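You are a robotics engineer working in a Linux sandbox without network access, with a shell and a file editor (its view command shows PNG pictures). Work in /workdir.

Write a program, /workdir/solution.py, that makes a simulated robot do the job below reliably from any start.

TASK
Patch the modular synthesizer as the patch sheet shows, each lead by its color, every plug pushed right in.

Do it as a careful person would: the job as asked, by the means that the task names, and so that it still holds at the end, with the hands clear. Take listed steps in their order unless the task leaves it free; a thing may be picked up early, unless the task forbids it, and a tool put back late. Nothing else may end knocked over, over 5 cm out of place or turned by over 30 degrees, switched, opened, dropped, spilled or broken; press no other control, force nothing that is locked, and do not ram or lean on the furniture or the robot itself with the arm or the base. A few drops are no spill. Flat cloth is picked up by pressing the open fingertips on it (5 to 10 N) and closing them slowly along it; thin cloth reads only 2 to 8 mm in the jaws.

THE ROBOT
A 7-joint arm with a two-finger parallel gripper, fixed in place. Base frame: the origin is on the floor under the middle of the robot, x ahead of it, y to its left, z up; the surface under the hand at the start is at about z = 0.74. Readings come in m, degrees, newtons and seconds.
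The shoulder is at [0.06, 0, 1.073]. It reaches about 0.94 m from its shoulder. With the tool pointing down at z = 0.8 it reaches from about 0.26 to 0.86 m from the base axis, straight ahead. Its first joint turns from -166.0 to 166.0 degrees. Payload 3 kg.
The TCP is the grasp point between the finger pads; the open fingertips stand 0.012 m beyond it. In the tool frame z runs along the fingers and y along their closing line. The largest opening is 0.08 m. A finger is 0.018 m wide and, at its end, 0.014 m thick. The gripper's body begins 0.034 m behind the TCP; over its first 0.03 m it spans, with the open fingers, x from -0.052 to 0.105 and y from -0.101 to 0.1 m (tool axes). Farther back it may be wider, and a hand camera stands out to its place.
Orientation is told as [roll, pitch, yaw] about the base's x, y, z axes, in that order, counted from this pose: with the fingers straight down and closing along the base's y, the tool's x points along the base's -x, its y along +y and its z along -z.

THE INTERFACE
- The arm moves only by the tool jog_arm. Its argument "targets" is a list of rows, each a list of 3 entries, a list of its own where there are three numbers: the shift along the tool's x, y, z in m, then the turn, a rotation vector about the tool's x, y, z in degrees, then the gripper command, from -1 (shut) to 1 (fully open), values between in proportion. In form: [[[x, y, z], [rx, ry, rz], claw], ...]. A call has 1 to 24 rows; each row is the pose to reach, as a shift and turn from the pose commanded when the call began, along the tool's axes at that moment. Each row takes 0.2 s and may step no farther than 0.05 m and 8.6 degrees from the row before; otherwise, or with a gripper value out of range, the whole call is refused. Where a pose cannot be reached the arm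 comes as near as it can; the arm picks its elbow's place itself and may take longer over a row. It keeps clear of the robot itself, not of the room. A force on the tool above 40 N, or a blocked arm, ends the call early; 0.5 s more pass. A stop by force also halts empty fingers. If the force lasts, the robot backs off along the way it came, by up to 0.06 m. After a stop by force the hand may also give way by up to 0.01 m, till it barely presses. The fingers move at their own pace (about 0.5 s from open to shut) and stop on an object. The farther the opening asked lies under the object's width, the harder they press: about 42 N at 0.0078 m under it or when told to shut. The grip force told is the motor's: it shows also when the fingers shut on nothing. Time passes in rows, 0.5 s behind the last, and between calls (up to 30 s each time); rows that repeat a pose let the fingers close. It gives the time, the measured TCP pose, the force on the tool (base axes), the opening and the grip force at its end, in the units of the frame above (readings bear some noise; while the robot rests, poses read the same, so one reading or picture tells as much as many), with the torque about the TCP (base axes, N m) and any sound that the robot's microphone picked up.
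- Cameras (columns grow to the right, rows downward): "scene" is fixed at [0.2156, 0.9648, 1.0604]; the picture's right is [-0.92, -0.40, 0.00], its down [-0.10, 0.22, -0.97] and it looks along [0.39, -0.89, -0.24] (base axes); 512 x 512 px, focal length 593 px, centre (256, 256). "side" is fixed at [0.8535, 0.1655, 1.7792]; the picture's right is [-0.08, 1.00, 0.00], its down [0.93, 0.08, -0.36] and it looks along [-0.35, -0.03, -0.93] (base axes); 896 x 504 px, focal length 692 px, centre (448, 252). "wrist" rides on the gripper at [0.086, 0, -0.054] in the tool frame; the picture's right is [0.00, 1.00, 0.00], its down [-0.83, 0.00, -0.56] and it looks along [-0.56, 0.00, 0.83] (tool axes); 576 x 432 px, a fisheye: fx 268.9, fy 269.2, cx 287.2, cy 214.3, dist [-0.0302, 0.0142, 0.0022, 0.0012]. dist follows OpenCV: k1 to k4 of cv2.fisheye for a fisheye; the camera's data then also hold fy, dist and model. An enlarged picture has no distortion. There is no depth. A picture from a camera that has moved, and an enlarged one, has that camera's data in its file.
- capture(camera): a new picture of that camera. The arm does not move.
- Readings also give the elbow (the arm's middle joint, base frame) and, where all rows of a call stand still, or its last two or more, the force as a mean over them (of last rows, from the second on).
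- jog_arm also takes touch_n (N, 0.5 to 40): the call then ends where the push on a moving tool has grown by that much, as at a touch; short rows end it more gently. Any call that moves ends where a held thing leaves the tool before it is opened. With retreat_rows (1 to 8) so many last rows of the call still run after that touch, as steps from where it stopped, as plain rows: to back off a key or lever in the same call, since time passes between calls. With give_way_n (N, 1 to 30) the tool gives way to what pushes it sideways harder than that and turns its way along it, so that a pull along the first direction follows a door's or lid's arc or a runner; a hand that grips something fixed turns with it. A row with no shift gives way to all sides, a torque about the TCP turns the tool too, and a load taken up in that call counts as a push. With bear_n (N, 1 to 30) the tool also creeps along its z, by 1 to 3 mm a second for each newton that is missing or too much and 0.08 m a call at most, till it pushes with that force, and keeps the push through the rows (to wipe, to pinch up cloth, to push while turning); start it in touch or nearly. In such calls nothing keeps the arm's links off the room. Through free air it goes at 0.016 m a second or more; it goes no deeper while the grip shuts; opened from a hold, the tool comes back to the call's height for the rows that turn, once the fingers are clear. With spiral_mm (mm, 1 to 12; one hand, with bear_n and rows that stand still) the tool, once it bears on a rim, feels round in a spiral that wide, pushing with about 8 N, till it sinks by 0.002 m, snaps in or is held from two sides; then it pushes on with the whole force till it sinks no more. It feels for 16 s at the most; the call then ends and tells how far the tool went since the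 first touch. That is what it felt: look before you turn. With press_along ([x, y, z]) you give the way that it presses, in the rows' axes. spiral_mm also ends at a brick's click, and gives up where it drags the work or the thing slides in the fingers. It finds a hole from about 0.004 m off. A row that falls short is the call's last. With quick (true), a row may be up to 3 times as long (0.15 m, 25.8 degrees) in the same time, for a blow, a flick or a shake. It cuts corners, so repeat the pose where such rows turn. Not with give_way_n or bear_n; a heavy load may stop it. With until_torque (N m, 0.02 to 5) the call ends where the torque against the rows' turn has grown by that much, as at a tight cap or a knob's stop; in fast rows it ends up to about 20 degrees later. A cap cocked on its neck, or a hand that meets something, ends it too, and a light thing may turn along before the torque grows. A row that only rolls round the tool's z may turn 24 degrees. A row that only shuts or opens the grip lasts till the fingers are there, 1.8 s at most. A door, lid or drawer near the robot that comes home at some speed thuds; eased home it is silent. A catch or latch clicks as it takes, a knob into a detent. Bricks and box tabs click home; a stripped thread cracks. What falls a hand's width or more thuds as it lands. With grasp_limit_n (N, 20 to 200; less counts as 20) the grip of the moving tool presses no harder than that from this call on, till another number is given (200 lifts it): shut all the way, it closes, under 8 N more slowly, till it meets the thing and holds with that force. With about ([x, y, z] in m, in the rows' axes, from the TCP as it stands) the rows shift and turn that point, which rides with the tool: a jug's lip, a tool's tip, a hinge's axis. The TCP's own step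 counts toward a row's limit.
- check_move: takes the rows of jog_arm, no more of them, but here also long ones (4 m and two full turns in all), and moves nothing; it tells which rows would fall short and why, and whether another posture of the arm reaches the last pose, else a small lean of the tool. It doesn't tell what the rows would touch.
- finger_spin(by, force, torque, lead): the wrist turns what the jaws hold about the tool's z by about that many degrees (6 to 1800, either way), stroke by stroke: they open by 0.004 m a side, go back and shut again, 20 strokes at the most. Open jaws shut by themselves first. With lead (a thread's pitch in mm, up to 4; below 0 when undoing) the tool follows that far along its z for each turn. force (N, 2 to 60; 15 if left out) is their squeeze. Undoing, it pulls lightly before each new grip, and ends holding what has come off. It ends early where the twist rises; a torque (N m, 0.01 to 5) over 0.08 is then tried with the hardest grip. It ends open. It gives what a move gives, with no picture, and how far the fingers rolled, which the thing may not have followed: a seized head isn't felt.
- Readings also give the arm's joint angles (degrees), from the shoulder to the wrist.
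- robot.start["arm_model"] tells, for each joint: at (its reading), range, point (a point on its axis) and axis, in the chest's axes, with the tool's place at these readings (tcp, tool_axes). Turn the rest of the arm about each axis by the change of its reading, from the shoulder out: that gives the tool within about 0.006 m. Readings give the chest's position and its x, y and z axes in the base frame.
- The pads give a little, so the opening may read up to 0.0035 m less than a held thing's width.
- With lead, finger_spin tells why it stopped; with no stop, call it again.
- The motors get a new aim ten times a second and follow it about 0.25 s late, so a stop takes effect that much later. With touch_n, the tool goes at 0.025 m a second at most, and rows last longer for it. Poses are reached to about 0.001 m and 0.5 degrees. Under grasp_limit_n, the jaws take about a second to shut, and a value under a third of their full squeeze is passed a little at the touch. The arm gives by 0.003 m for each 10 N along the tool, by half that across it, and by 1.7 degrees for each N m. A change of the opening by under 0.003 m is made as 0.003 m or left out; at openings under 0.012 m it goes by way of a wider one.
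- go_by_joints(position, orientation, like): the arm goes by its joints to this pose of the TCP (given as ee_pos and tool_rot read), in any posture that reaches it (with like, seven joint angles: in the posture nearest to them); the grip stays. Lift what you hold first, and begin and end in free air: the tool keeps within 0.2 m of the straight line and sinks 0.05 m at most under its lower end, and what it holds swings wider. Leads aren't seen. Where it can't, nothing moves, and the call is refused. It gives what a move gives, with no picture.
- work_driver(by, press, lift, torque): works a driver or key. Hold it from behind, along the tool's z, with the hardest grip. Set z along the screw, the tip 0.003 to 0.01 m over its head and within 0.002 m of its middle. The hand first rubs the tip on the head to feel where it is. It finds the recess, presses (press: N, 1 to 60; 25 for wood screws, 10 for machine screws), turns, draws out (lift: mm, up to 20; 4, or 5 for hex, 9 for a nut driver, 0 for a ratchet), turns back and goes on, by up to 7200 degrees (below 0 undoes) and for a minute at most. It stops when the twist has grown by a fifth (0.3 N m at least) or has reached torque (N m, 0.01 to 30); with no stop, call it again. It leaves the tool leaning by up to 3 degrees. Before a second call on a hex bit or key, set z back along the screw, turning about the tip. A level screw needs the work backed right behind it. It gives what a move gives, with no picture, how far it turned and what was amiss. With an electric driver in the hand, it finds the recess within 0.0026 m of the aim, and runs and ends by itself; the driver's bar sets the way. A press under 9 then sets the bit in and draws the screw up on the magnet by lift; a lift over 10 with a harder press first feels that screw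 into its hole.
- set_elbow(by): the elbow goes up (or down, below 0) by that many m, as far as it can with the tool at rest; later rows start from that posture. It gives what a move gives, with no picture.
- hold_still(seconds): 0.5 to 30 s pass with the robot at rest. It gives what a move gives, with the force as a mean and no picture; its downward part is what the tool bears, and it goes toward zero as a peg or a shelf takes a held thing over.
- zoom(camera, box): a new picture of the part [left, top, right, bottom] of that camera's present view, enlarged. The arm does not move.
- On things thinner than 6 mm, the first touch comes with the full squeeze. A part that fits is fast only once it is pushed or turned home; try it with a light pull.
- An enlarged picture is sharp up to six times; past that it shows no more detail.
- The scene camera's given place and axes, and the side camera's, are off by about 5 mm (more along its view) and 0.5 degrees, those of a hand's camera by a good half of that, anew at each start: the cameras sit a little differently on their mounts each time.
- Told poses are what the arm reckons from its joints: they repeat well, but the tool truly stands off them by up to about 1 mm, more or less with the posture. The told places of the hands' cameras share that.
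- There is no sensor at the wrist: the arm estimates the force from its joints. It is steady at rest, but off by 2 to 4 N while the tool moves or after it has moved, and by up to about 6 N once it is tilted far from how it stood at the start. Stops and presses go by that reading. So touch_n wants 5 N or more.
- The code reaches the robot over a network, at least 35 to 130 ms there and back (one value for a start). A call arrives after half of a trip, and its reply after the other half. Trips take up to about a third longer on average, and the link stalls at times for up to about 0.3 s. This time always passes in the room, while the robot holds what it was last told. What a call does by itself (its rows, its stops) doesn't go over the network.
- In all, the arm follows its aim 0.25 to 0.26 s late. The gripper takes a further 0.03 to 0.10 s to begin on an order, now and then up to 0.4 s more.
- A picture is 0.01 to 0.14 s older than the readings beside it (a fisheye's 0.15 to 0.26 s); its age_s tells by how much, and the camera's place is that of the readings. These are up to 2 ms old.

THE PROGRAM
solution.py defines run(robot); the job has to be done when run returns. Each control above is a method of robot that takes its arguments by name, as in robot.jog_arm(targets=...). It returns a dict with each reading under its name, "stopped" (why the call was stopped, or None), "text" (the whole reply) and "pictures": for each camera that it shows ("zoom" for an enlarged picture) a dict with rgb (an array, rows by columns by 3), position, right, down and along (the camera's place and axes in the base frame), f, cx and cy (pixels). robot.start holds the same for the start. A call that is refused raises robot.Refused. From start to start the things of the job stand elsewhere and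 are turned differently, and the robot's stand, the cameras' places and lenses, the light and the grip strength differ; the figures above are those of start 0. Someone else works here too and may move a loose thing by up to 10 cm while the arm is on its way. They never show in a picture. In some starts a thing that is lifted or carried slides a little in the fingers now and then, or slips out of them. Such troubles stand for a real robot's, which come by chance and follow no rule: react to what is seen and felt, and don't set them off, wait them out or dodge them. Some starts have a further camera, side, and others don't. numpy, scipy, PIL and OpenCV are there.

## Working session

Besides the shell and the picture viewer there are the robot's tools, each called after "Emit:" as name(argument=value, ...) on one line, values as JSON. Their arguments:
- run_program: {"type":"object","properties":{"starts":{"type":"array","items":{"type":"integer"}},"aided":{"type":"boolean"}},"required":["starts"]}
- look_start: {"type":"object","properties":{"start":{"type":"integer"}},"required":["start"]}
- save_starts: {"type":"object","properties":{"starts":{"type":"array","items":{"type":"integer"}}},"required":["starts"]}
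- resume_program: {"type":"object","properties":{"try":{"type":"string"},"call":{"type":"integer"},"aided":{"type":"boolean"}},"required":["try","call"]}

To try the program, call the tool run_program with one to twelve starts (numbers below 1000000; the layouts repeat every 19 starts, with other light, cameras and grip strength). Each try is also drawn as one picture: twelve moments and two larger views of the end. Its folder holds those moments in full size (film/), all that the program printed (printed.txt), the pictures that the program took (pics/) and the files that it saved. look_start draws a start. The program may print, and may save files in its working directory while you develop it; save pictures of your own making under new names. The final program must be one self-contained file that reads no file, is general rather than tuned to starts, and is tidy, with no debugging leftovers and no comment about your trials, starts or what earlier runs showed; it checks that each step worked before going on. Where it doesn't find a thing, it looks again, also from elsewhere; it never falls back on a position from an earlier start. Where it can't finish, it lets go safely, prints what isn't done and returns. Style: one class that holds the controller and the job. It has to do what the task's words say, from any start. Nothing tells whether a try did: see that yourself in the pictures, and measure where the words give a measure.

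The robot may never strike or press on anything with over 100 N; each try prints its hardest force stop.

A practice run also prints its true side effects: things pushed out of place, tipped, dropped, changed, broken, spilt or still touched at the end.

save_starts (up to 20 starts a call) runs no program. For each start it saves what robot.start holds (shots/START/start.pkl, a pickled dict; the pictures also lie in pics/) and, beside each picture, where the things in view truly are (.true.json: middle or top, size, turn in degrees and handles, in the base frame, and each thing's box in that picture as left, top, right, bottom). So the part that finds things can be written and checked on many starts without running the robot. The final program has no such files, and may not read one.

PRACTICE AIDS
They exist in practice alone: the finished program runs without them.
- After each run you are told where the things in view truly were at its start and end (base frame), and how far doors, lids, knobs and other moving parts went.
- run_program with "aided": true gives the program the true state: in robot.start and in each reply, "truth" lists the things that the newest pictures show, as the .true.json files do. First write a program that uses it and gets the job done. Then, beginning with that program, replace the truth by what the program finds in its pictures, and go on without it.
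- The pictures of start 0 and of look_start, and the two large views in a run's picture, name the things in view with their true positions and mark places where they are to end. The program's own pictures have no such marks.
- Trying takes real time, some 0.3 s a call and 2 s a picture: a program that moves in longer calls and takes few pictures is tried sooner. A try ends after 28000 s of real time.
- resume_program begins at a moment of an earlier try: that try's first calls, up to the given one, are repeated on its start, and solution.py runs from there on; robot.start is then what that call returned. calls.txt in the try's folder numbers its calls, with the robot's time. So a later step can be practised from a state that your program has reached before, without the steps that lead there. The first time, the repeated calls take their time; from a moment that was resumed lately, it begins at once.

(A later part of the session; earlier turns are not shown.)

```bash
cd /workdir; cat src/p7_job.py
```

```text
    # ------------------------------------------------------------------ the job

    def pull_out(self, colour, plugs, pinch, outward, hidden):
        """Pulls a lead some way out from under the case, as straight as the arm allows."""
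        side = np.sign(self.to_panel(pinch)[1])
        plugs = sorted(plugs, key=lambda plug: np.linalg.norm(self.tail(plug) - pinch)
                       + 0.5 * side * self.to_panel(self.tail(plug))[1])
        for share, turn, rise, plug in itertools.product((1, 0.6), (0, 0.35, -0.35, 0.7, -0.7), (0.25, 0.5), plugs):
            length = np.linalg.norm(self.tail(plug) - pinch) + share * min(max(hidden, 0.03) + 0.02, 0.11)
            way = Rotation.from_rotvec(-side * turn * self.UP).apply(outward) * np.cos(rise) + self.UP * np.sin(rise)
            pull = pinch + length * way - self.tail(plug)
            goals = [self.grasp_pose(plug, lean) for lean in (0.0, 0.7)]
            if any(self.plan([(position + pull, axes)])[1] > 0.22 for position, axes in goals):
                other = plugs[0] if plug is plugs[-1] else plugs[-1]
                spots = self.parking_spots(colour, self.middle(plug) + pull * (1, 1, 0), self.middle(other))
                if self.shift(colour, plug, self.ready(spots[:2]), pull):
                    return
        raise self.Trouble("no way was found to pull it from under the case")

    def free_lead(self, colour, plugs, entries, hidden):
        """One step toward freeing a lead that runs under the case.

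        Where a foot or a cheek holds the lead, the case is pushed off it. Otherwise the lead is pulled,
        and a corner that comes along with it is lifted back.
        """
        pinch = entries.mean(0)
        inward = self.unit((pinch - np.mean([self.middle(plug) for plug in plugs], axis=0)) * (1, 1, 0))
        u, v, _ = self.to_panel(pinch)
        side = np.sign(v)
        foot = self.from_panel(self.FRONT_FOOT[0], self.FRONT_FOOT[1] * side) - pinch
        in_loop = not self.pulls[colour] and abs(np.cross(inward, foot)[2]) < 0.025 and foot @ inward < hidden / 2
        depth = self.CASE_HALF[1] - min(side * self.to_panel(np.r_[entries, entries + inward * hidden / 2])[:, 1])
        self.case_home = self.case if self.case_home is None else self.case_home
        pushed_off = side * self.to_panel(self.case_home[:3])[1] > 0.02
        self.pulls[colour] += 1
        if in_loop or (self.snags.pop(colour, 0) or pushed_off) and depth < 0.07:
            self.move_case(side, np.clip(depth + 0.006, 0.025, 0.08))
        elif self.way_home() and not pushed_off:
            self.move_case(*self.way_home())
        else:
            outward = -inward if u < -0.06 else self.unit(np.array([-0.4, side, 0])) @ self.panel_axes()
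            self.pull_out(colour, plugs, pinch, outward, hidden)

    def restore_case(self, colour, plugs):
        """Drags a freed lead off the case's own place or, once it is off, puts the case back there."""
        points, masks = self.trace_lead(colour)
        back_home = self.case_home[:3] - self.case[:3]
        aside = back_home @ self.panel_axes()[1]
        if abs(aside) > 0.02 and (self.case_distance(points[masks[colour]] - back_home) < 0.005).any():
            side = np.sign(aside)
            outer = max(side * self.to_panel(self.middle(plug))[1] for plug in plugs)
            spots = self.parking_spots(colour, self.from_panel(-0.19, side * (outer - 0.33), -self.CASE_HEIGHT))
            plug = min(plugs, key=lambda plug: np.linalg.norm(self.middle(plug) - spots[0]))
            if np.linalg.norm(self.middle(plug) - spots[0]) > 0.08 and self.shift(colour, plug, self.ready(spots)):
                return
        self.put_case_back()

    def begin_lead(self, colour, jacks, troubles):
        """One step toward a lead's first plug: frees the lead, lays a plug ready or pushes it in."""
        plugs, crowding = self.find_plugs(colour, 2)
        caught = self.pulls[colour] < 8 + 4 * self.snags[colour] and self.caught_at(colour)
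        if caught:
            return self.free_lead(colour, plugs, *caught)
        if self.way_home():
            return self.restore_case(colour, plugs)
        choices = sorted(zip(plugs, plugs[::-1], crowding), reverse=troubles % 2 == 1, key=lambda choice: (
            choice[2] - min(self.case_distance(self.middle(choice[0])), 0.12)))
        jacks = sorted(jacks, key=lambda name: self.JACKS[name][1])
        for plug, other, crowded in choices:
            left = np.cross(plug[1], self.middle(other) - self.middle(plug))[2] >= 0
            jack = jacks[0 if left else 1]
            way = crowded < 0.04 and self.plan_insertion(plug, jack, side=1 if left else -1)
            if way:
                return self.insert(colour, plug, jack, way)
        for plug, other, _ in choices:
            spots = self.ready(self.parking_spots(colour, self.middle(plug), self.middle(other), self.middle(plug)))
            if self.shift(colour, plug, (spot for spot in spots if self.plan_insertion(spot, jacks[0]))):
                return None
        raise self.Trouble("no way was found to take a plug")

    def finish_lead(self, colour, jacks):
        """One step toward a lead's second plug: lays it ready or pushes it in."""
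        jack, first = sorted(jacks, key=lambda name: name in self.seated)
        (plug,), (crowded,) = self.find_plugs(colour, 1)
        way = crowded < 0.04 and self.plan_insertion(plug, jack, first)
        if way:
            return self.insert(colour, plug, jack, way)
        self.shifts[colour] += 1
        near = self.from_panel(-0.145, self.JACKS[first][1], -self.CASE_HEIGHT)
        leaning = self.ready(self.parking_spots(colour, near, gap=0.06)[:3], self.LEANING)
        flat = self.ready(self.parking_spots(colour, near, self.middle(plug), gap=0.11))
        spots = flat + leaning if self.shifts[colour] % 3 == 0 else leaning + flat
        spots.sort(key=lambda spot: not self.plan_insertion(spot, jack, first))
        if not (self.shift(colour, plug, spots[:4], high=True) or self.shift(colour, plug, flat)):
            raise self.Trouble("no way was found to take the plug")
        return None

    def stir(self, colour):
        """Drags a lead aside by its cable, or lifts it back over the table's edge."""
        place = self.last_seen.setdefault(colour, self.from_panel(-0.14, 0, -self.CASE_HEIGHT))
        self.look_at(place, 0.32, self.case[3], 0.4)
        self.overview = self.capture()
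        piece = self.cable_piece(colour) or self.cable_in_air(colour)
        if not piece or colour not in self.seated.values() and self.caught_at(colour):
            return
        middle = self.middle(piece)
        if self.from_edge(middle) < 0.03:
            spots = self.parking_spots(colour, middle + 0.1 * self.panel_axes()[0], gap=0.06)
            sideways = [self.lying(spot, self.case[3] + turn) for spot in spots[:2] for turn in (1.4, -1.4)]
            self.shift(colour, piece, sideways, high=True, by_cable=True)
        else:
            spots = self.parking_spots(colour, middle + 0.1 * self.unit(middle - place), middle, place)
            self.shift(colour, piece, self.ready(spots), by_cable=True)

    def recover(self):
        """Takes a held plug back to where it was picked up, and lifts the hand clear."""
        if self.trail and self.state["opening"] > 0.001:
            try:
                for pose, joints in self.trail[:0:-1]:
                    self.glide(pose, joints)
                self.lay_down(self.trail[0][0])
            except self.Trouble:
                self.jog(self.trail[0][0][0] + 0.01 * self.UP, step=0.01, touch_n=10)
        self.trail = []
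        self.set_opening(max(self.opening, self.GAP))
        self.jog(np.r_[self.pose[0][:2], max(self.pose[0][2], self.TABLE_Z + 0.14)])

    def attempt(self, colour, step, *arguments):
        """Runs a step and clears up after it if it goes wrong; tells whether it worked."""
        try:
            step(*arguments)
            return True
        except (self.Trouble, self.robot.Refused) as trouble:
            print(f"{colour} lead: {trouble}" if colour else trouble)
            self.snags[colour] += isinstance(trouble, self.Snag)
            self.recover()
            return False

    def advance(self, colour, jacks, troubles):
        """The next step for a lead."""
        self.check_case()
        if any(jack in self.seated for jack in jacks):
            self.finish_lead(colour, jacks)
        else:
            self.begin_lead(colour, jacks, troubles)

    def patch_lead(self, colour, jacks):
        """Works on a lead until both its plugs are in, or too much has gone wrong."""
        troubles = 0
        for _ in range(16):
            if troubles == 4 or all(jack in self.seated for jack in jacks):
                return
            if not self.attempt(colour, self.advance, colour, jacks, troubles):
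                troubles += 1
                if troubles % 2 == 0:
                    self.attempt(colour, self.stir, colour)

    def patch_row(self, patch):
        """Patches some leads and looks all plugs over, again and again while something is amiss."""
        for _ in range(3):
            for colour, jacks in patch.items():
                self.patch_lead(colour, jacks)
                if self.case_home is not None:
                    self.attempt(colour, self.put_case_back)
            self.sure.clear()
            self.attempt(None, self.check_case)
            for jack, colour in list(self.seated.items()):
                self.attempt(colour, self.make_sure, jack)
            if all(jack in self.seated for jacks in patch.values() for jack in jacks):
                return

    def survey(self):
        """Finds the synthesizer, reads the sheet and notes where the leads lie."""
        self.find_case()
        self.calibrate()
        patch = self.read_sheet()
        for v in (0.33, -0.33):
            place = self.from_panel(-0.07, v, -self.CASE_HEIGHT)
            self.look_at(place, 0.36, self.case[3], 0.3)
            picture = self.capture()
            for colour in patch:
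                spots = [spot for spot in self.plug_spots(picture, colour, place) if self.to_panel(spot)[0] < 0.08]
                if len(spots) >= 2:
                    self.last_seen[colour] = np.median(spots, axis=0)
        return patch

    def run(self):
        """The job: the back row of jacks first, since plugs in the front row would be in the hand's way."""
        for _ in range(3):
            try:
                patch = self.survey()
                break
            except (self.Trouble, self.robot.Refused) as trouble:
                print(trouble)
        else:
            print("Not done: no lead is patched.")
            return
        order = sorted(patch, key=lambda colour: abs(self.to_panel(self.last_seen.get(colour, self.case[:3]))[1]))
        rows = {colour: min(self.JACKS[jack][0] for jack in patch[colour]) for colour in order}
        for row in sorted(set(rows.values()), reverse=True):
            self.patch_row({colour: patch[colour] for colour in order if rows[colour] == row})
        self.attempt(None, self.check_case)
        missing = [f"{colour} plug in {jack}" for colour in patch for jack in patch[colour] if jack not in self.sure]
        print("Not done: " + ", ".join(missing) if missing else "All leads are patched.")
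```

```bash
cd /workdir; cat src/p4_plug.py src/p2_cam.py
```

```text
    # ------------------------------------------------------------------ seeing plugs

    def outline(self, front, axis, eye):
        """Points on the outline of a plug's coloured body as it is seen from the eye."""
        sight = eye - front
        toward = self.unit(sight - (sight @ axis) * axis)
        side = np.cross(axis, toward)
        along, radius = self.PROFILE.T[..., None]
        lean = radius / (sight @ toward)
        middle = front + along * axis + radius * lean * toward
        angle = np.radians([20, 35, 50, 62, 118, 130, 145, 160])[:, None]
        rim = front + 0.005 * (np.cos(angle) * side + np.sin(angle) * toward * np.sign(sight @ axis))
        return np.r_[middle + radius * side, middle - radius * side, rim]

    def outside(self, picture, colour, points):
        """How far points are seen outside the patches of a colour, and the size of a pixel there."""
        if colour not in picture:
            mask = self.colour_mask(picture["rgb"], colour)
            depth = ndimage.distance_transform_edt(~mask) - ndimage.distance_transform_edt(mask)
            picture[colour] = cv2.GaussianBlur((depth - 0.5 * np.sign(depth)).astype(np.float32), (0, 0), 1)
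        size = (points - picture["position"]) @ picture["along"] / picture["f"]
        pixels = np.moveaxis(self.project(picture, points), -1, 0)[::-1]
        return ndimage.map_coordinates(picture[colour], pixels, order=1, mode="nearest") * size, size

    def fit_plug(self, pictures, colour, guess, spread, side=None):
        """Fits a plug's pose to its outlines; also tells the share of the outline that agrees.

        spread is how far the guess may be off: along the axis, sideways, in the third direction,
        and in angle toward these two.
        """
        front, axis = guess
        side = self.unit(np.cross(self.UP, axis) if side is None else side - (side @ axis) * axis)
        frame = np.array([axis, side, np.cross(axis, side)])
        eyes = [self.camera_frame(picture)[0] for picture in pictures]

        def pose(change):
            change = change[:5] * spread
            turned = self.unit(axis + change[3:] @ frame[1:])
            return front + change[:3] @ frame + self.HOLD * (axis - turned), turned

        def misses(change):
            gaps = [self.outside(picture, colour, self.outline(*pose(change), eye))
                    for picture, eye in zip(pictures, eyes)]
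            return np.concatenate([gap - 0.5 * change[5] * size for gap, size in gaps])

        def costs(change, scale):
            gaps = misses(change)
            return np.r_[np.sign(gaps) * np.sqrt(np.log1p((gaps / scale) ** 2)) / 0.7, change]

        grain = 0.00005 + 0.7 * max(self.outside(picture, colour, front[None])[1][0] for picture in pictures)
        change = np.zeros(6)
        for scale in (0.002, 0.0007, 1.5 * grain):
            change = least_squares(costs, change, args=(scale,), method="lm", diff_step=1e-4, max_nfev=200).x
        return pose(change), float(np.mean(np.abs(misses(change)) < min(0.0002 + 2 * grain, 0.0008)))

    def top_view(self, picture, middle, half, cell=0.001):
        """A grid of points at the height of lying plugs, their colours, and which of them are in view."""
        x, y = np.mgrid[-half:half:cell, -half:half:cell]
        points = np.stack([middle[0] + x, middle[1] + y, np.full_like(x, self.TABLE_Z + self.BARREL)], -1)
        return points, self.rectify(picture, points), self.in_view(picture, points, 2)

    def at_height(self, picture, points, z):
        """Where the lines of sight to points pass that height."""
        eye = self.camera_frame(picture)[0]
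        return eye + (points - eye) * (eye[2] - z) / (eye[2] - points[..., 2:])

    @staticmethod
    def long_axis(points):
        """The middle of a cloud of points and the direction in which it is longest."""
        return points.mean(0), np.linalg.svd(points - points.mean(0), full_matrices=False)[2][0]

    def seated_plugs(self, colour):
        """Points along the seated plugs of a colour."""
        return [self.from_panel(*self.JACKS[jack], h) for jack, held in self.seated.items() if held == colour
                for h in (0.005, 0.015, 0.025)]

    def plug_spots(self, picture, colour, middle):
        """The middles of the thick patches of a colour that may be loose plugs."""
        points, rgb, seen = self.top_view(picture, middle, 0.3)
        depth = ndimage.distance_transform_edt(self.colour_mask(rgb, colour, 2) & seen)
        labels, _ = ndimage.label(depth > 3.7)
        spots = []
        for label, window in enumerate(ndimage.find_objects(labels), 1):
            inside = labels[window] == label
            core = points[window][inside]
            if not (15 < len(core) < 1500 and 4.5 < depth[window][inside].max() < 14):
                continue
            centre = core.mean(0)
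            u, v, _ = self.to_panel(centre)
            if self.from_edge(centre) > -0.03 and u < 0.22 and abs(v) < 0.65 and not any(
                    np.linalg.norm(self.at_height(picture, centre, plug[2]) - plug) < 0.009
                    for plug in self.seated_plugs(colour)):
                spots.append(centre)
        return spots

    def zoom_plug(self, centre):
        return self.zoom(centre + 0.04 * np.r_[np.eye(3), -np.eye(3)])

    def fit_either_way(self, pictures, colour, centre, axis):
        fits = [self.fit_plug(pictures, colour, (centre - 0.013 * way, way), (0.005, 0.005, 0.005, 0.4, 0.4))
                for way in (axis, -axis)]
        return max(fits, key=lambda fit: fit[1])

    def measure_plug(self, picture, colour, centre):
        """The plug that a thick patch shows, however it lies, found by looking from two more sides."""
        aim = self.at_height(picture, centre, self.TABLE_Z + 0.025)
        pictures = [picture]
        for turn in (0.7, -0.7):
            self.look_at(aim, 0.24, self.case[3] + turn, 0.05)
            pictures.append(self.zoom(aim + 0.05 * np.r_[np.eye(3), -np.eye(3)]))
        x, y, z = np.mgrid[-0.021:0.021:0.0015, -0.021:0.021:0.0015, 0.002:0.1:0.0015]
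        points = self.at_height(picture, centre, self.TABLE_Z + z[..., None]) + np.stack([x, y, 0 * z], -1)
        gaps = np.sort([self.outside(view, colour, points)[0] for view in pictures], axis=0)
        loose = np.min([np.linalg.norm(points - p, axis=-1) for p in self.seated_plugs(colour)] or [1], 0) > 0.012
        fits = [(None, 0.0)]
        for gap in gaps[-1], gaps[-2]:      # one of the views may be hidden
            labels, count = ndimage.label((gap < -0.0037) & loose)
            for label in range(1, count + 1):
                core = points[labels == label]
                views = [view for view in pictures if self.outside(view, colour, core)[0].mean() < -0.002]
                if len(core) > 20 and len(views) > 1 and np.hypot(x, y)[labels == label].min() < 0.005:
                    fits.append(self.fit_either_way(views, colour, *self.long_axis(core)))
            plug, share = max(fits, key=lambda fit: fit[1])
            if share > 0.7:
                return plug
        return None

    def crowded(self, picture, plug):
        """Whether other plugs or cables take up the room for the fingers beside a plug."""
        front, axis = plug
        along, across = np.mgrid[-11:12, -27:28] * 0.001
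        side = self.unit(np.cross(self.UP, axis))
        rgb = self.rectify(picture, front + (self.HOLD + along)[..., None] * axis + across[..., None] * side)
        taken = np.any([self.colour_mask(rgb, colour, 2) for colour in self.HUES], axis=0)
        return max(taken[across > 0.0095].mean(), taken[across < -0.0095].mean())

    def find_plugs(self, colour, count):
        """One or more loose plugs of a colour, and how crowded each is."""
        views = [(self.from_panel(u, v, -self.CASE_HEIGHT), pitch) for u, v, pitch in (
            (-0.12, 0, 0.2), (-0.05, -0.33, 0.3), (-0.05, 0.33, 0.3), (-0.08, -0.12, -0.1), (-0.08, 0.12, -0.1),
            (0.05, -0.45, 0.3), (0.05, 0.45, 0.3), (0.07, 0, 0.55))]
        if colour in self.last_seen:
            views.insert(0, (self.last_seen[colour] + 0.02 * self.panel_axes()[0], 0.25))
        for place, pitch in views:
            plugs, crowding = [], []
            try:
                self.look_at(place, 0.32, self.case[3], pitch)
                wide = self.capture()
                spots = sorted(self.plug_spots(wide, colour, place), key=lambda spot: np.linalg.norm(spot - place))
                if spots and colour not in self.last_seen:
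                    self.last_seen[colour] = spots[0]
                for spot, picture in [(spot, self.zoom_plug(spot)) for spot in spots[:count + 1]]:
                    plug = len(plugs) < count and self.measure_plug(picture, colour, spot)
                    if plug and all(np.linalg.norm(self.middle(plug) - self.middle(p)) > 0.01 for p in plugs):
                        plugs.append(plug)
                        crowding.append(self.crowded(picture, plug))
            except self.Trouble:
                pass
            if plugs:
                self.last_seen[colour] = np.mean([self.middle(plug) for plug in plugs], axis=0)
                self.overview = wide
                return plugs, crowding
        raise self.Trouble("no loose plug was found")

    def trace_lead(self, colour):
        """A grid of points round a lead in the overview, and which of them each colour covers."""
        points, rgb, seen = self.top_view(self.overview, self.last_seen[colour], 0.25)
        seen &= self.case_distance(points) > 0
        seen &= self.case_distance(self.at_height(self.overview, points, self.case[2])) > 0
        masks = {}
        for each in self.HUES:
            labels, _ = ndimage.label(self.colour_mask(rgb, each, 2, 0.13) & seen, np.ones((3, 3)))
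            masks[each] = (labels > 0) & (np.bincount(labels.ravel())[labels] > 60)
        return points, masks

    def caught_at(self, colour):
        """The points at which a lead goes under the case, and how much of it is there; None if it lies clear."""
        points, masks = self.trace_lead(colour)
        on_table = masks[colour] & (self.from_edge(points) > 0.008)
        outlines, _ = cv2.findContours(on_table.astype(np.uint8), cv2.RETR_LIST, cv2.CHAIN_APPROX_NONE)
        hidden = self.LEAD - sum(cv2.arcLength(cv2.approxPolyDP(line, 2, True), True) for line in outlines) / 2000
        points = points[on_table]
        tops = self.at_height(self.overview, points, self.case[2])
        touching = np.minimum(self.case_distance(points), self.case_distance(tops)) < 0.004
        if touching.any() and (hidden > 0.028 or self.snags[colour]):
            return points[touching], hidden
        return None

    def cable_piece(self, colour):
        """A bit of a lead's cable with room beside it, posed like a plug; or None.

        It lies near the table's edge if the lead hangs over that, and else near a plug.
        """
        points, masks = self.trace_lead(colour)
        inside = self.from_edge(points)
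        if (masks[colour] & (inside < -0.002)).sum() > 10:
            off = 3 * inside
        else:
            from_plug = ndimage.distance_transform_edt(ndimage.distance_transform_edt(masks[colour]) < 4) / 1000
            off = np.where(from_plug > 0.03, 0.7 * np.abs(from_plug - 0.06), 1)
        taken = ndimage.uniform_filter(np.any(list(masks.values()), axis=0).astype(float), 45)
        usable = masks[colour] & (off < 1) & (self.case_distance(points) > 0.03) & (inside > 0.012)
        if not usable.any():
            return None
        best = points[usable][np.argmin((taken + off)[usable])]
        middle, axis = self.long_axis(points[masks[colour] & (np.linalg.norm(points - best, axis=-1) < 0.01)])
        axis = axis if axis @ self.panel_axes()[0] > 0 else -axis
        return self.lying(middle, np.arctan2(axis[1], axis[0]))

    def cable_in_air(self, colour):
        """The bit of cable nearest to a loose plug that stands clear of the case, posed like a plug; or None."""
        place = self.last_seen[colour]
        x, y, z = np.mgrid[-0.1:0.1:0.002, -0.1:0.1:0.002, 0.002:0.11:0.002].reshape(3, -1)
        points = np.c_[place[0] + x, place[1] + y, self.TABLE_Z + z]
        for turn, pitch in ((0.7, 0.2), (0.0, -0.3), (-0.7, 0.2)):
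            self.look_at(place + 0.03 * self.UP, 0.26, self.case[3] + turn, pitch)
            picture = self.zoom(place + 0.03 * self.UP + 0.11 * np.r_[np.eye(3), -np.eye(3)])
            points = points[self.outside(picture, colour, points)[0] < 0]
        reach = np.linalg.norm(points - place, axis=1)
        usable = (self.clearance(points) > 0.01) & (reach > 0.035)
        if not usable.any():
            return None
        best = points[usable][np.argmin(reach[usable])]
        middle, axis = self.long_axis(points[np.linalg.norm(points - best, axis=1) < 0.012])
        axis = axis if axis @ (middle - place) > 0 else -axis
        return middle - self.HOLD * axis, axis

    def stands_in(self, picture, colour, jack):
        """How far a plug of that colour stands proud of a jack, or None if none is seen in it."""
        spot = self.from_panel(*self.JACKS[jack])
        side = np.cross(self.UP, spot - picture["position"])
        (front, _), share = self.fit_plug([picture], colour, (spot, self.UP), (0.004, 0.001, 0.0003, 0.01, 0.005), side)
        return front[2] - spot[2] if share > 0.5 else None

    # ------------------------------------------------------------------ pictures

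    def camera_frame(self, picture, mount=None):
        """The wrist camera's place and axes for a picture, corrected for the error of its mount."""
        mount = self.mount if mount is None else mount
        axes = np.array([picture["right"], picture["down"], picture["along"]]).T
        return picture["position"] + axes @ mount[:3], axes @ Rotation.from_rotvec(mount[3:]).as_matrix()

    def project(self, picture, points, mount=None):
        place, axes = self.camera_frame(picture, mount)
        x, y, z = np.moveaxis((points - place) @ axes, -1, 0)
        if picture.get("model") == "fisheye":
            radius = np.maximum(np.hypot(x, y), 1e-9)
            angle = np.minimum(np.arctan2(radius, z), 1.6)
            scale = angle * np.polyval([*picture["dist"][::-1], 1], angle ** 2) / radius
        else:
            scale = 1 / np.maximum(z, 1e-3)
        return np.stack([picture["cx"] + picture["f"] * x * scale,
                         picture["cy"] + picture.get("fy", picture["f"]) * y * scale], -1)

    def in_view(self, picture, points, border=0):
        """Which points lie inside a picture and short of the gripper's body."""
        place, axes = self.camera_frame(picture)
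        ray = self.unit((points - place) @ axes)
        pixels = self.project(picture, points)
        size = np.array(picture["rgb"].shape[1::-1])
        return (((pixels >= border) & (pixels < size - 1 - border)).all(-1)
                & (ray[..., 2] > 0.5) & (ray[..., 1] < 0.55 * ray[..., 2]))

    def rectify(self, picture, points):
        """The colours that a picture shows at a grid of points."""
        pixels = self.project(picture, points).astype(np.float32)
        return cv2.remap(picture["rgb"], pixels[..., 0], pixels[..., 1], cv2.INTER_LINEAR,
                         borderMode=cv2.BORDER_REPLICATE)

    @staticmethod
    def brightness(rgb):
        return cv2.cvtColor(rgb, cv2.COLOR_RGB2GRAY).astype(np.float32)

    def tint(self, rgb, colour, least=0.22):
        """How strongly each pixel has a lead's colour, and which pixels clearly have it."""
        balanced = cv2.GaussianBlur((rgb / self.white).astype(np.float32), (0, 0), 0.8)
        red, green, blue = np.moveaxis(balanced, -1, 0)
        chroma = (red - (green + blue) / 2 + 0.866j * (green - blue)) * np.exp(-1j * np.radians(self.HUES[colour]))
        clear = (np.abs(np.angle(chroma)) < 0.22) & (chroma.real > least * balanced.max(-1) + 4)
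        return chroma.real.astype(np.float32), clear

    def colour_mask(self, rgb, colour, blur=4, least=0.22):
        """The pixels of that colour, cut off where it has faded to half, without the glow round them."""
        strength, clear = self.tint(rgb, colour, least)
        clear &= strength > 0.22 * ndimage.maximum_filter(strength * clear, 30 * blur + 1)
        nearby = ndimage.maximum_filter(strength * clear, 2 * blur + 1)
        mask = ndimage.binary_dilation(clear) & (strength > 0.5 * nearby)
        return mask | ndimage.binary_erosion(clear, iterations=blur)

    def settle(self):
        self.state = self.robot.hold_still(seconds=0.6)

    def capture(self):
        return self.robot.capture(camera="wrist")["pictures"]["wrist"]

    def zoom(self, points):
        """An enlarged wrist picture of those points."""
        position, axes = self.pose
        told = self.robot.start
        start = Rotation.from_euler("xyz", told["tool_rot"], degrees=True).as_matrix() @ self.TOOL_DOWN
        pixels = self.project(self.lens, (points - position) @ axes @ start.T + told["ee_pos"])
        size = np.array(self.lens["rgb"].shape[1::-1])
        half = np.clip(np.ptp(pixels, axis=0).max() / 2, 48, 200)
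        middle = np.clip((pixels.min(0) + pixels.max(0)) / 2, half, size - half)
        box = np.r_[middle - half, middle + half].round().astype(int)
        return self.robot.zoom(camera="wrist", box=box.tolist())["pictures"]["zoom"]

    def look_at(self, target, distance, heading, pitch):
        """Aims the wrist camera at a point, as nearly from that side as the arm can."""
        for turn, lean, farther in ((0, 0, 0), (0, -0.25, 0), (0, 0.25, 0), (0.4, 0, 0), (-0.4, 0, 0),
                                    (0, -0.25, 0.08), (0, 0.25, 0.08), (0, -0.5, 0.08), (0, 0.5, 0.08)):
            axes = self.attitude(heading + turn, pitch + lean)
            camera = np.array([0.086, 0, -0.054]) + (distance + farther) * np.array([-0.56, 0, 0.83])
            pose = (target - axes @ camera, axes)
            course, room = self.plan([pose]) if self.hand_clearance(*pose, loops=True) > 0.04 else (None, 0)
            if room > 0.08:
                with contextlib.suppress(self.Trouble):
                    self.travel(pose, course[0])
                    return self.settle()
        raise self.Trouble("no place to look from")
```

```bash
cd /workdir; cat src/p5_hand.py
```

```text
    # ------------------------------------------------------------------ taking and laying plugs

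    def middle(self, plug):
        return plug[0] + self.HOLD * plug[1]

    def tail(self, plug):
        return plug[0] + self.TAIL * plug[1]

    def lying(self, middle, heading, tilt=0.0):
        """A plug on the table with its tail toward the heading; a tilted one stands on its pin."""
        axis = self.level(heading) * np.cos(tilt) + self.UP * np.sin(tilt)
        height = max(self.BARREL, (self.PIN + self.HOLD) * np.sin(tilt) + 0.002)
        return np.r_[middle[:2], self.TABLE_Z + height] - self.HOLD * axis, axis

    def grasp_pose(self, plug, lean, roll=0.0, flip=False):
        """The tool pose that takes a plug as low on the pads as a table under it would allow."""
        heading = np.arctan2(plug[1][1], plug[1][0])
        turn = (Rotation.from_rotvec(np.arcsin(plug[1][2]) * self.level(heading - np.pi / 2))
                * Rotation.from_rotvec(roll * self.level(heading))).as_matrix()
        heading += np.pi * flip
        height = 0.012 * np.cos(lean) + 0.009 * abs(np.sin(lean)) + 0.018 * min(abs(roll), 0.14) - 0.0048
        offset = height * self.UP + 0.003 * np.sin(lean) * self.level(heading)
        return self.middle(plug) + turn @ offset, turn @ self.attitude(heading, lean)

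    def grasps(self, plug):
        """Tool poses that take a plug, the surest first; the last ones close along a wall of the case."""
        for roll, lean, flip in itertools.product((0, 0.14, -0.14, 0.4, -0.4), (0, 0.35, -0.3, 0.7, 1.1), (0, 1)):
            yield self.grasp_pose(plug, lean, roll, flip)
        for out, quarter, pitch in itertools.product((0.0, 0.005), range(4), (0, 0.35, -0.3, 0.7)):
            heading = self.case[3] + quarter * np.pi / 2
            axes = self.attitude(heading, pitch)
            position = self.middle(plug) - 0.004 * axes[:, 2] + out * np.sign(pitch) * self.level(heading)
            position[2] = max(position[2], self.TABLE_Z + 0.0135 + 0.003 * abs(pitch))
            if abs(plug[1] @ axes[:, 1]) < 0.75:
                yield position, axes

    def release_pose(self, plug, grasp, spot):
        """The tool pose that lays a plug on a spot, as flat as the grasp allows."""
        x, _, z = plug[1] @ grasp[1]
        lean = np.arctan2(z * np.sign(x), abs(x))
        allowed = np.clip(lean, -0.31, 0.79)
        return self.above(self.grasp_pose(spot, allowed, flip=x > 0), 0.028 * np.sin(abs(lean - allowed)))

    def above(self, pose, height):
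        return pose[0] + height * self.UP, pose[1]

    def is_free(self, poses, margin=0.003):
        return min(self.hand_clearance(*pose) for pose in poses) > margin

    def in_steps(self, poses, step=0.11, turn=0.6):
        """The poses with others between them, near enough for nearly straight moves by joints."""
        return poses[:1] + [part for pair in zip(poses, poses[1:]) for part in self.between(*pair, step, turn)]

    def look_again(self, colour, plug, spread):
        """The plug's pose as the camera sees it now, or None if it is not near there."""
        picture = self.zoom(plug[0] + np.outer((-0.022, 0.048), plug[1]))
        seen, share = self.fit_plug([picture], colour, plug, spread)
        if share < 0.6 or np.linalg.norm(self.middle(seen) - self.middle(plug)) > 0.012:
            return None
        if abs(self.middle(seen)[2] - self.TABLE_Z - self.BARREL) < 0.002 and abs(seen[1][2]) < 0.07:
            return self.lying(self.middle(seen), np.arctan2(seen[1][1], seen[1][0]))
        return seen

    def aim(self, colour, plug, grasp, spread):
        """The plug as it is seen now and the grasp moved along with it; None if it is not seen."""
        seen = self.look_again(colour, plug, spread)
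        if not seen or seen[1] @ plug[1] < np.cos(0.4):
            return None
        turn = np.arctan2(np.cross(plug[1], seen[1])[2], plug[1][:2] @ seen[1][:2])
        turn = Rotation.from_rotvec(turn * self.UP).as_matrix()
        return seen, (self.middle(seen) + turn @ (grasp[0] - self.middle(plug)), turn @ grasp[1])

    def reach_down(self, plug, grasp, anywhere):
        """Lowers the open fingers round a plug, feeling for a free place; tells whether that is its barrel.

        With anywhere, its pin or the cable behind it will do as well.
        """
        places = [(0.0, self.GAP), (0.0, 0.017)]
        if anywhere and abs(plug[1][2]) < 0.2:
            places += [(-0.028, 0.012), (0.03, 0.014)]
        for along, opening in places:
            goal = (grasp[0] + along * plug[1] * (1, 1, 0), grasp[1])
            if along and not self.is_free([goal]):
                continue
            self.opening = opening + 0.025 * abs(plug[1] @ grasp[1][:, 1])
            self.jog(*self.above(goal, 0.025), rest=2)
            self.jog(*goal, step=0.003, rest=2, touch_n=8)
            if np.linalg.norm(self.pose[0] - goal[0]) < 0.005:
                return not along
            self.jog(self.pose[0] + 0.018 * self.UP)
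        raise self.Trouble("something was under the fingers")

    def take(self, colour, plug, grasp, joints, anywhere=False):
        """Goes over a plug, looks at it again and grips it; returns the plug as it lay.

        Without a colour it takes a bit of cable, and does not look.
        """
        self.set_opening(0.05)
        self.travel(self.above(grasp, self.OVER), joints)
        self.settle()
        aimed = colour and self.aim(colour, plug, grasp, (0.004, 0.004, 0.0003, 0.15, 0.01))
        if colour and not aimed and self.case_distance(self.middle(plug)) > 0.06:
            raise self.Trouble("the plug was no longer where it had been")
        plug, grasp = aimed or (plug, grasp)
        by_barrel = self.reach_down(plug, grasp, anywhere) and colour
        if by_barrel:
            plug, grasp = self.aim(colour, plug, grasp, (0.004, 0.002, 0.0003, 0.1, 0.01)) or (plug, grasp)
            if np.linalg.norm(self.pose[0] - grasp[0]) > 0.002:
                self.jog(*grasp, step=0.003, rest=2, touch_n=8)
        self.set_opening(0.0)
        self.trail = [(self.pose, self.joints)]
        if not (0.008 if by_barrel else 0.001) < self.state["opening"] < 0.018:
            raise self.Trouble("the fingers did not get it")
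        return plug

    def lay_down(self, pose):
        """Lowers the held plug to a pose, or till it touches, and lets go."""
        self.jog(*self.above(pose, 0.018))
        self.jog(*self.above(pose, 0.001), step=0.003, touch_n=7)
        self.set_opening(self.GAP)
        self.trail = []
        self.jog(self.pose[0] + self.OVER * self.UP)

    def route(self, start, end):
        """The points of a way over the table that leads round the front corners of the case."""
        gaps = self.case_distance(np.linspace(start, end, 20))
        if gaps[0] < 0 or gaps.min() > min(0.05, gaps[0] - 0.002, gaps[-1] - 0.002):
            return [start, end]
        v = max(self.to_panel(np.array([start, end]))[:, 1], key=abs)
        return [start, np.r_[self.from_panel(-0.13, np.sign(v) * 0.26)[:2], start[2]], end]

    def parking_spots(self, colour, near, *avoid, gap=0.125):
        """Free places for a plug, about that gap or more from the case, the nearest first."""
        points, rgb, seen = self.top_view(self.overview, self.from_panel(-0.1, 0), 0.6, 0.002)
        taken = np.any([self.colour_mask(rgb, each, 1) for each in self.HUES if each != colour], axis=0)
        room = ndimage.distance_transform_edt(~(taken & seen & (self.case_distance(points) > 0.005))) * 0.002
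        points, room = points[::3, ::3].reshape(-1, 3), room[::3, ::3].ravel()
        costs = (np.linalg.norm(points - near, axis=1) + 5 * np.maximum(0, 0.04 - room)
                 + 6 * np.maximum(0, 0.055 - self.from_edge(points))
                 + 5 * np.maximum(0, gap - self.case_distance(points))
                 + sum(5 * np.maximum(0, 0.06 - np.linalg.norm(points - place, axis=1)) for place in avoid)
                 + 2 * np.maximum(0, self.to_panel(points)[:, 0] + 0.06)
                 + 3 * np.maximum(0, np.hypot(*points.T[:2]) - 0.68))
        spots = []
        for point in points[np.argsort(costs)[:1500]]:
            if len(spots) < 5 and self.from_edge(point) > 0.035 and all(
                    np.linalg.norm(point - spot) > 0.04 for spot in spots):
                spots.append(point)
        return spots

    def plan_shift(self, plug, spot, pull=None, high=False):
        """A grasp and a way that take a plug to a spot, or None.

        With a pull, the plug first makes that shift. A high way lifts the cable off the table, and comes
        down tail first.
        """
        for grasp in self.grasps(plug):
            end = self.release_pose(plug, grasp, spot)
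            if not self.is_free([grasp, end]):
                continue
            if high:
                ahead = (end[0] - 0.09 * self.unit(spot[1] * (1, 1, 0)), end[1])
                poses = self.in_steps([self.above(grasp, 0.04), self.above(grasp, 0.14), self.above(ahead, 0.17),
                                       self.above(end, 0.03)])
            else:
                start = [self.above(grasp, 0.04)] if pull is None else self.in_steps(
                    [self.above(grasp, 0.012), (grasp[0] + pull, grasp[1])], 0.04)
                way = self.route(start[-1][0], np.r_[end[0][:2], max(grasp[0][2], end[0][2]) + 0.04])
                poses = start + self.in_steps([(point, grasp[1]) for point in way[:-1]] + [(way[-1], end[1])])[1:]
            if self.is_free(poses):
                course, room = self.plan([self.above(grasp, self.OVER), grasp, *poses, end])
                if room > (0.1 if pull is None else 0.2):
                    return grasp, course[0], poses, course[2:-1], end
        return None

    def shift(self, colour, plug, spots, pull=None, high=False, by_cable=False):
        """Carries a plug to the first of the spots to which there is a way; tells whether there was one."""
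        way = next(filter(None, (self.plan_shift(plug, spot, pull, high) for spot in spots)), None)
        if way:
            grasp, joints, poses, course, end = way
            self.take(None if by_cable else colour, plug, grasp, joints, anywhere=not by_cable)
            self.jog(self.pose[0] + (poses[0][0][2] - self.pose[0][2]) * self.UP)
            self.carry(poses[1:], course[1:], most=None if pull is None else 12)
            self.lay_down(end)
            self.last_seen[colour] = (self.middle(plug) + 2 * end[0]) / 3
        return bool(way)

    def ready(self, spots, tilt=0.0):
        """Plugs on those spots with their tails toward the back, as they are best taken for pushing in."""
        return [self.lying(spot, self.case[3], tilt) for spot in spots]

    def move_case(self, side, inward, backward=0.0):
        """Lifts a front corner of the case by its cheek and pushes it toward the other end and the back."""
        back, left, _ = self.panel_axes()
        shift = backward * back - side * inward * left
        give = 0.007 * self.unit(shift)
        swing = -side * backward / (2 * self.CHEEK) * self.UP
        grasp = (self.from_panel(-0.09, side * self.CHEEK, -0.016), self.attitude(self.case[3]))
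        course, _ = self.plan([self.above(grasp, 0.08), grasp, (grasp[0] + shift, grasp[1])])
        if not course:
            raise self.Trouble("the corner of the case was out of reach")
        self.set_opening(self.GAP)
        self.travel(self.above(grasp, 0.08), course[0])
        self.jog(*grasp, step=0.005, rest=2, touch_n=8)
        self.jog(grasp[0] + 0.02 * back, step=0.001, rest=2, touch_n=5)
        self.set_opening(0.0)
        if not 0.011 < self.state["opening"] < 0.017:
            raise self.Trouble("the fingers did not get the cheek of the case")
        position, axes = self.pose
        steps = [(0, 0.008), (0, 0.016), (0, 0.02), *zip(np.linspace(0, 1, 8)[1:], np.linspace(0.02, 0.023, 7)),
                 (1, 0.023), (1, 0.014), (0.93, 0.008)]
        self.follow([(position + share * (shift + give) + up * self.UP,
                      Rotation.from_rotvec(share * swing).as_matrix() @ axes) for share, up in steps])
        if self.state["wrist_force"][2] < -6:
            self.jog(self.pose[0] - 0.01 * self.UP, step=0.002, touch_n=7)
        self.set_opening(self.GAP)
        self.jog(self.pose[0] - 0.01 * back)
        self.jog(self.pose[0] + 0.1 * self.UP)

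    def way_home(self):
        """The move of a corner that takes the case back toward its own place; None if it stands there."""
        if self.case_home is None:
            return None
        moves = []
        for side in (1, -1):
            corner = (-self.CASE_HALF[0], side * self.CHEEK, 0)
            u, v, _ = self.to_panel(self.from_panel(*corner, case=self.case_home)) - corner
            moves.append((side, *np.clip([-side * v, u], 0, 0.06)))
        move = max(moves, key=lambda move: np.hypot(*move[1:]))
        return move if np.hypot(*move[1:]) > 0.018 else None

    def put_case_back(self):
        """Takes the case back to where it stood before a lead was got out from under it."""
        for _ in range(5):
            self.check_case()
            if not self.way_home():
                break
            self.move_case(*self.way_home())
        self.case_home = None
```

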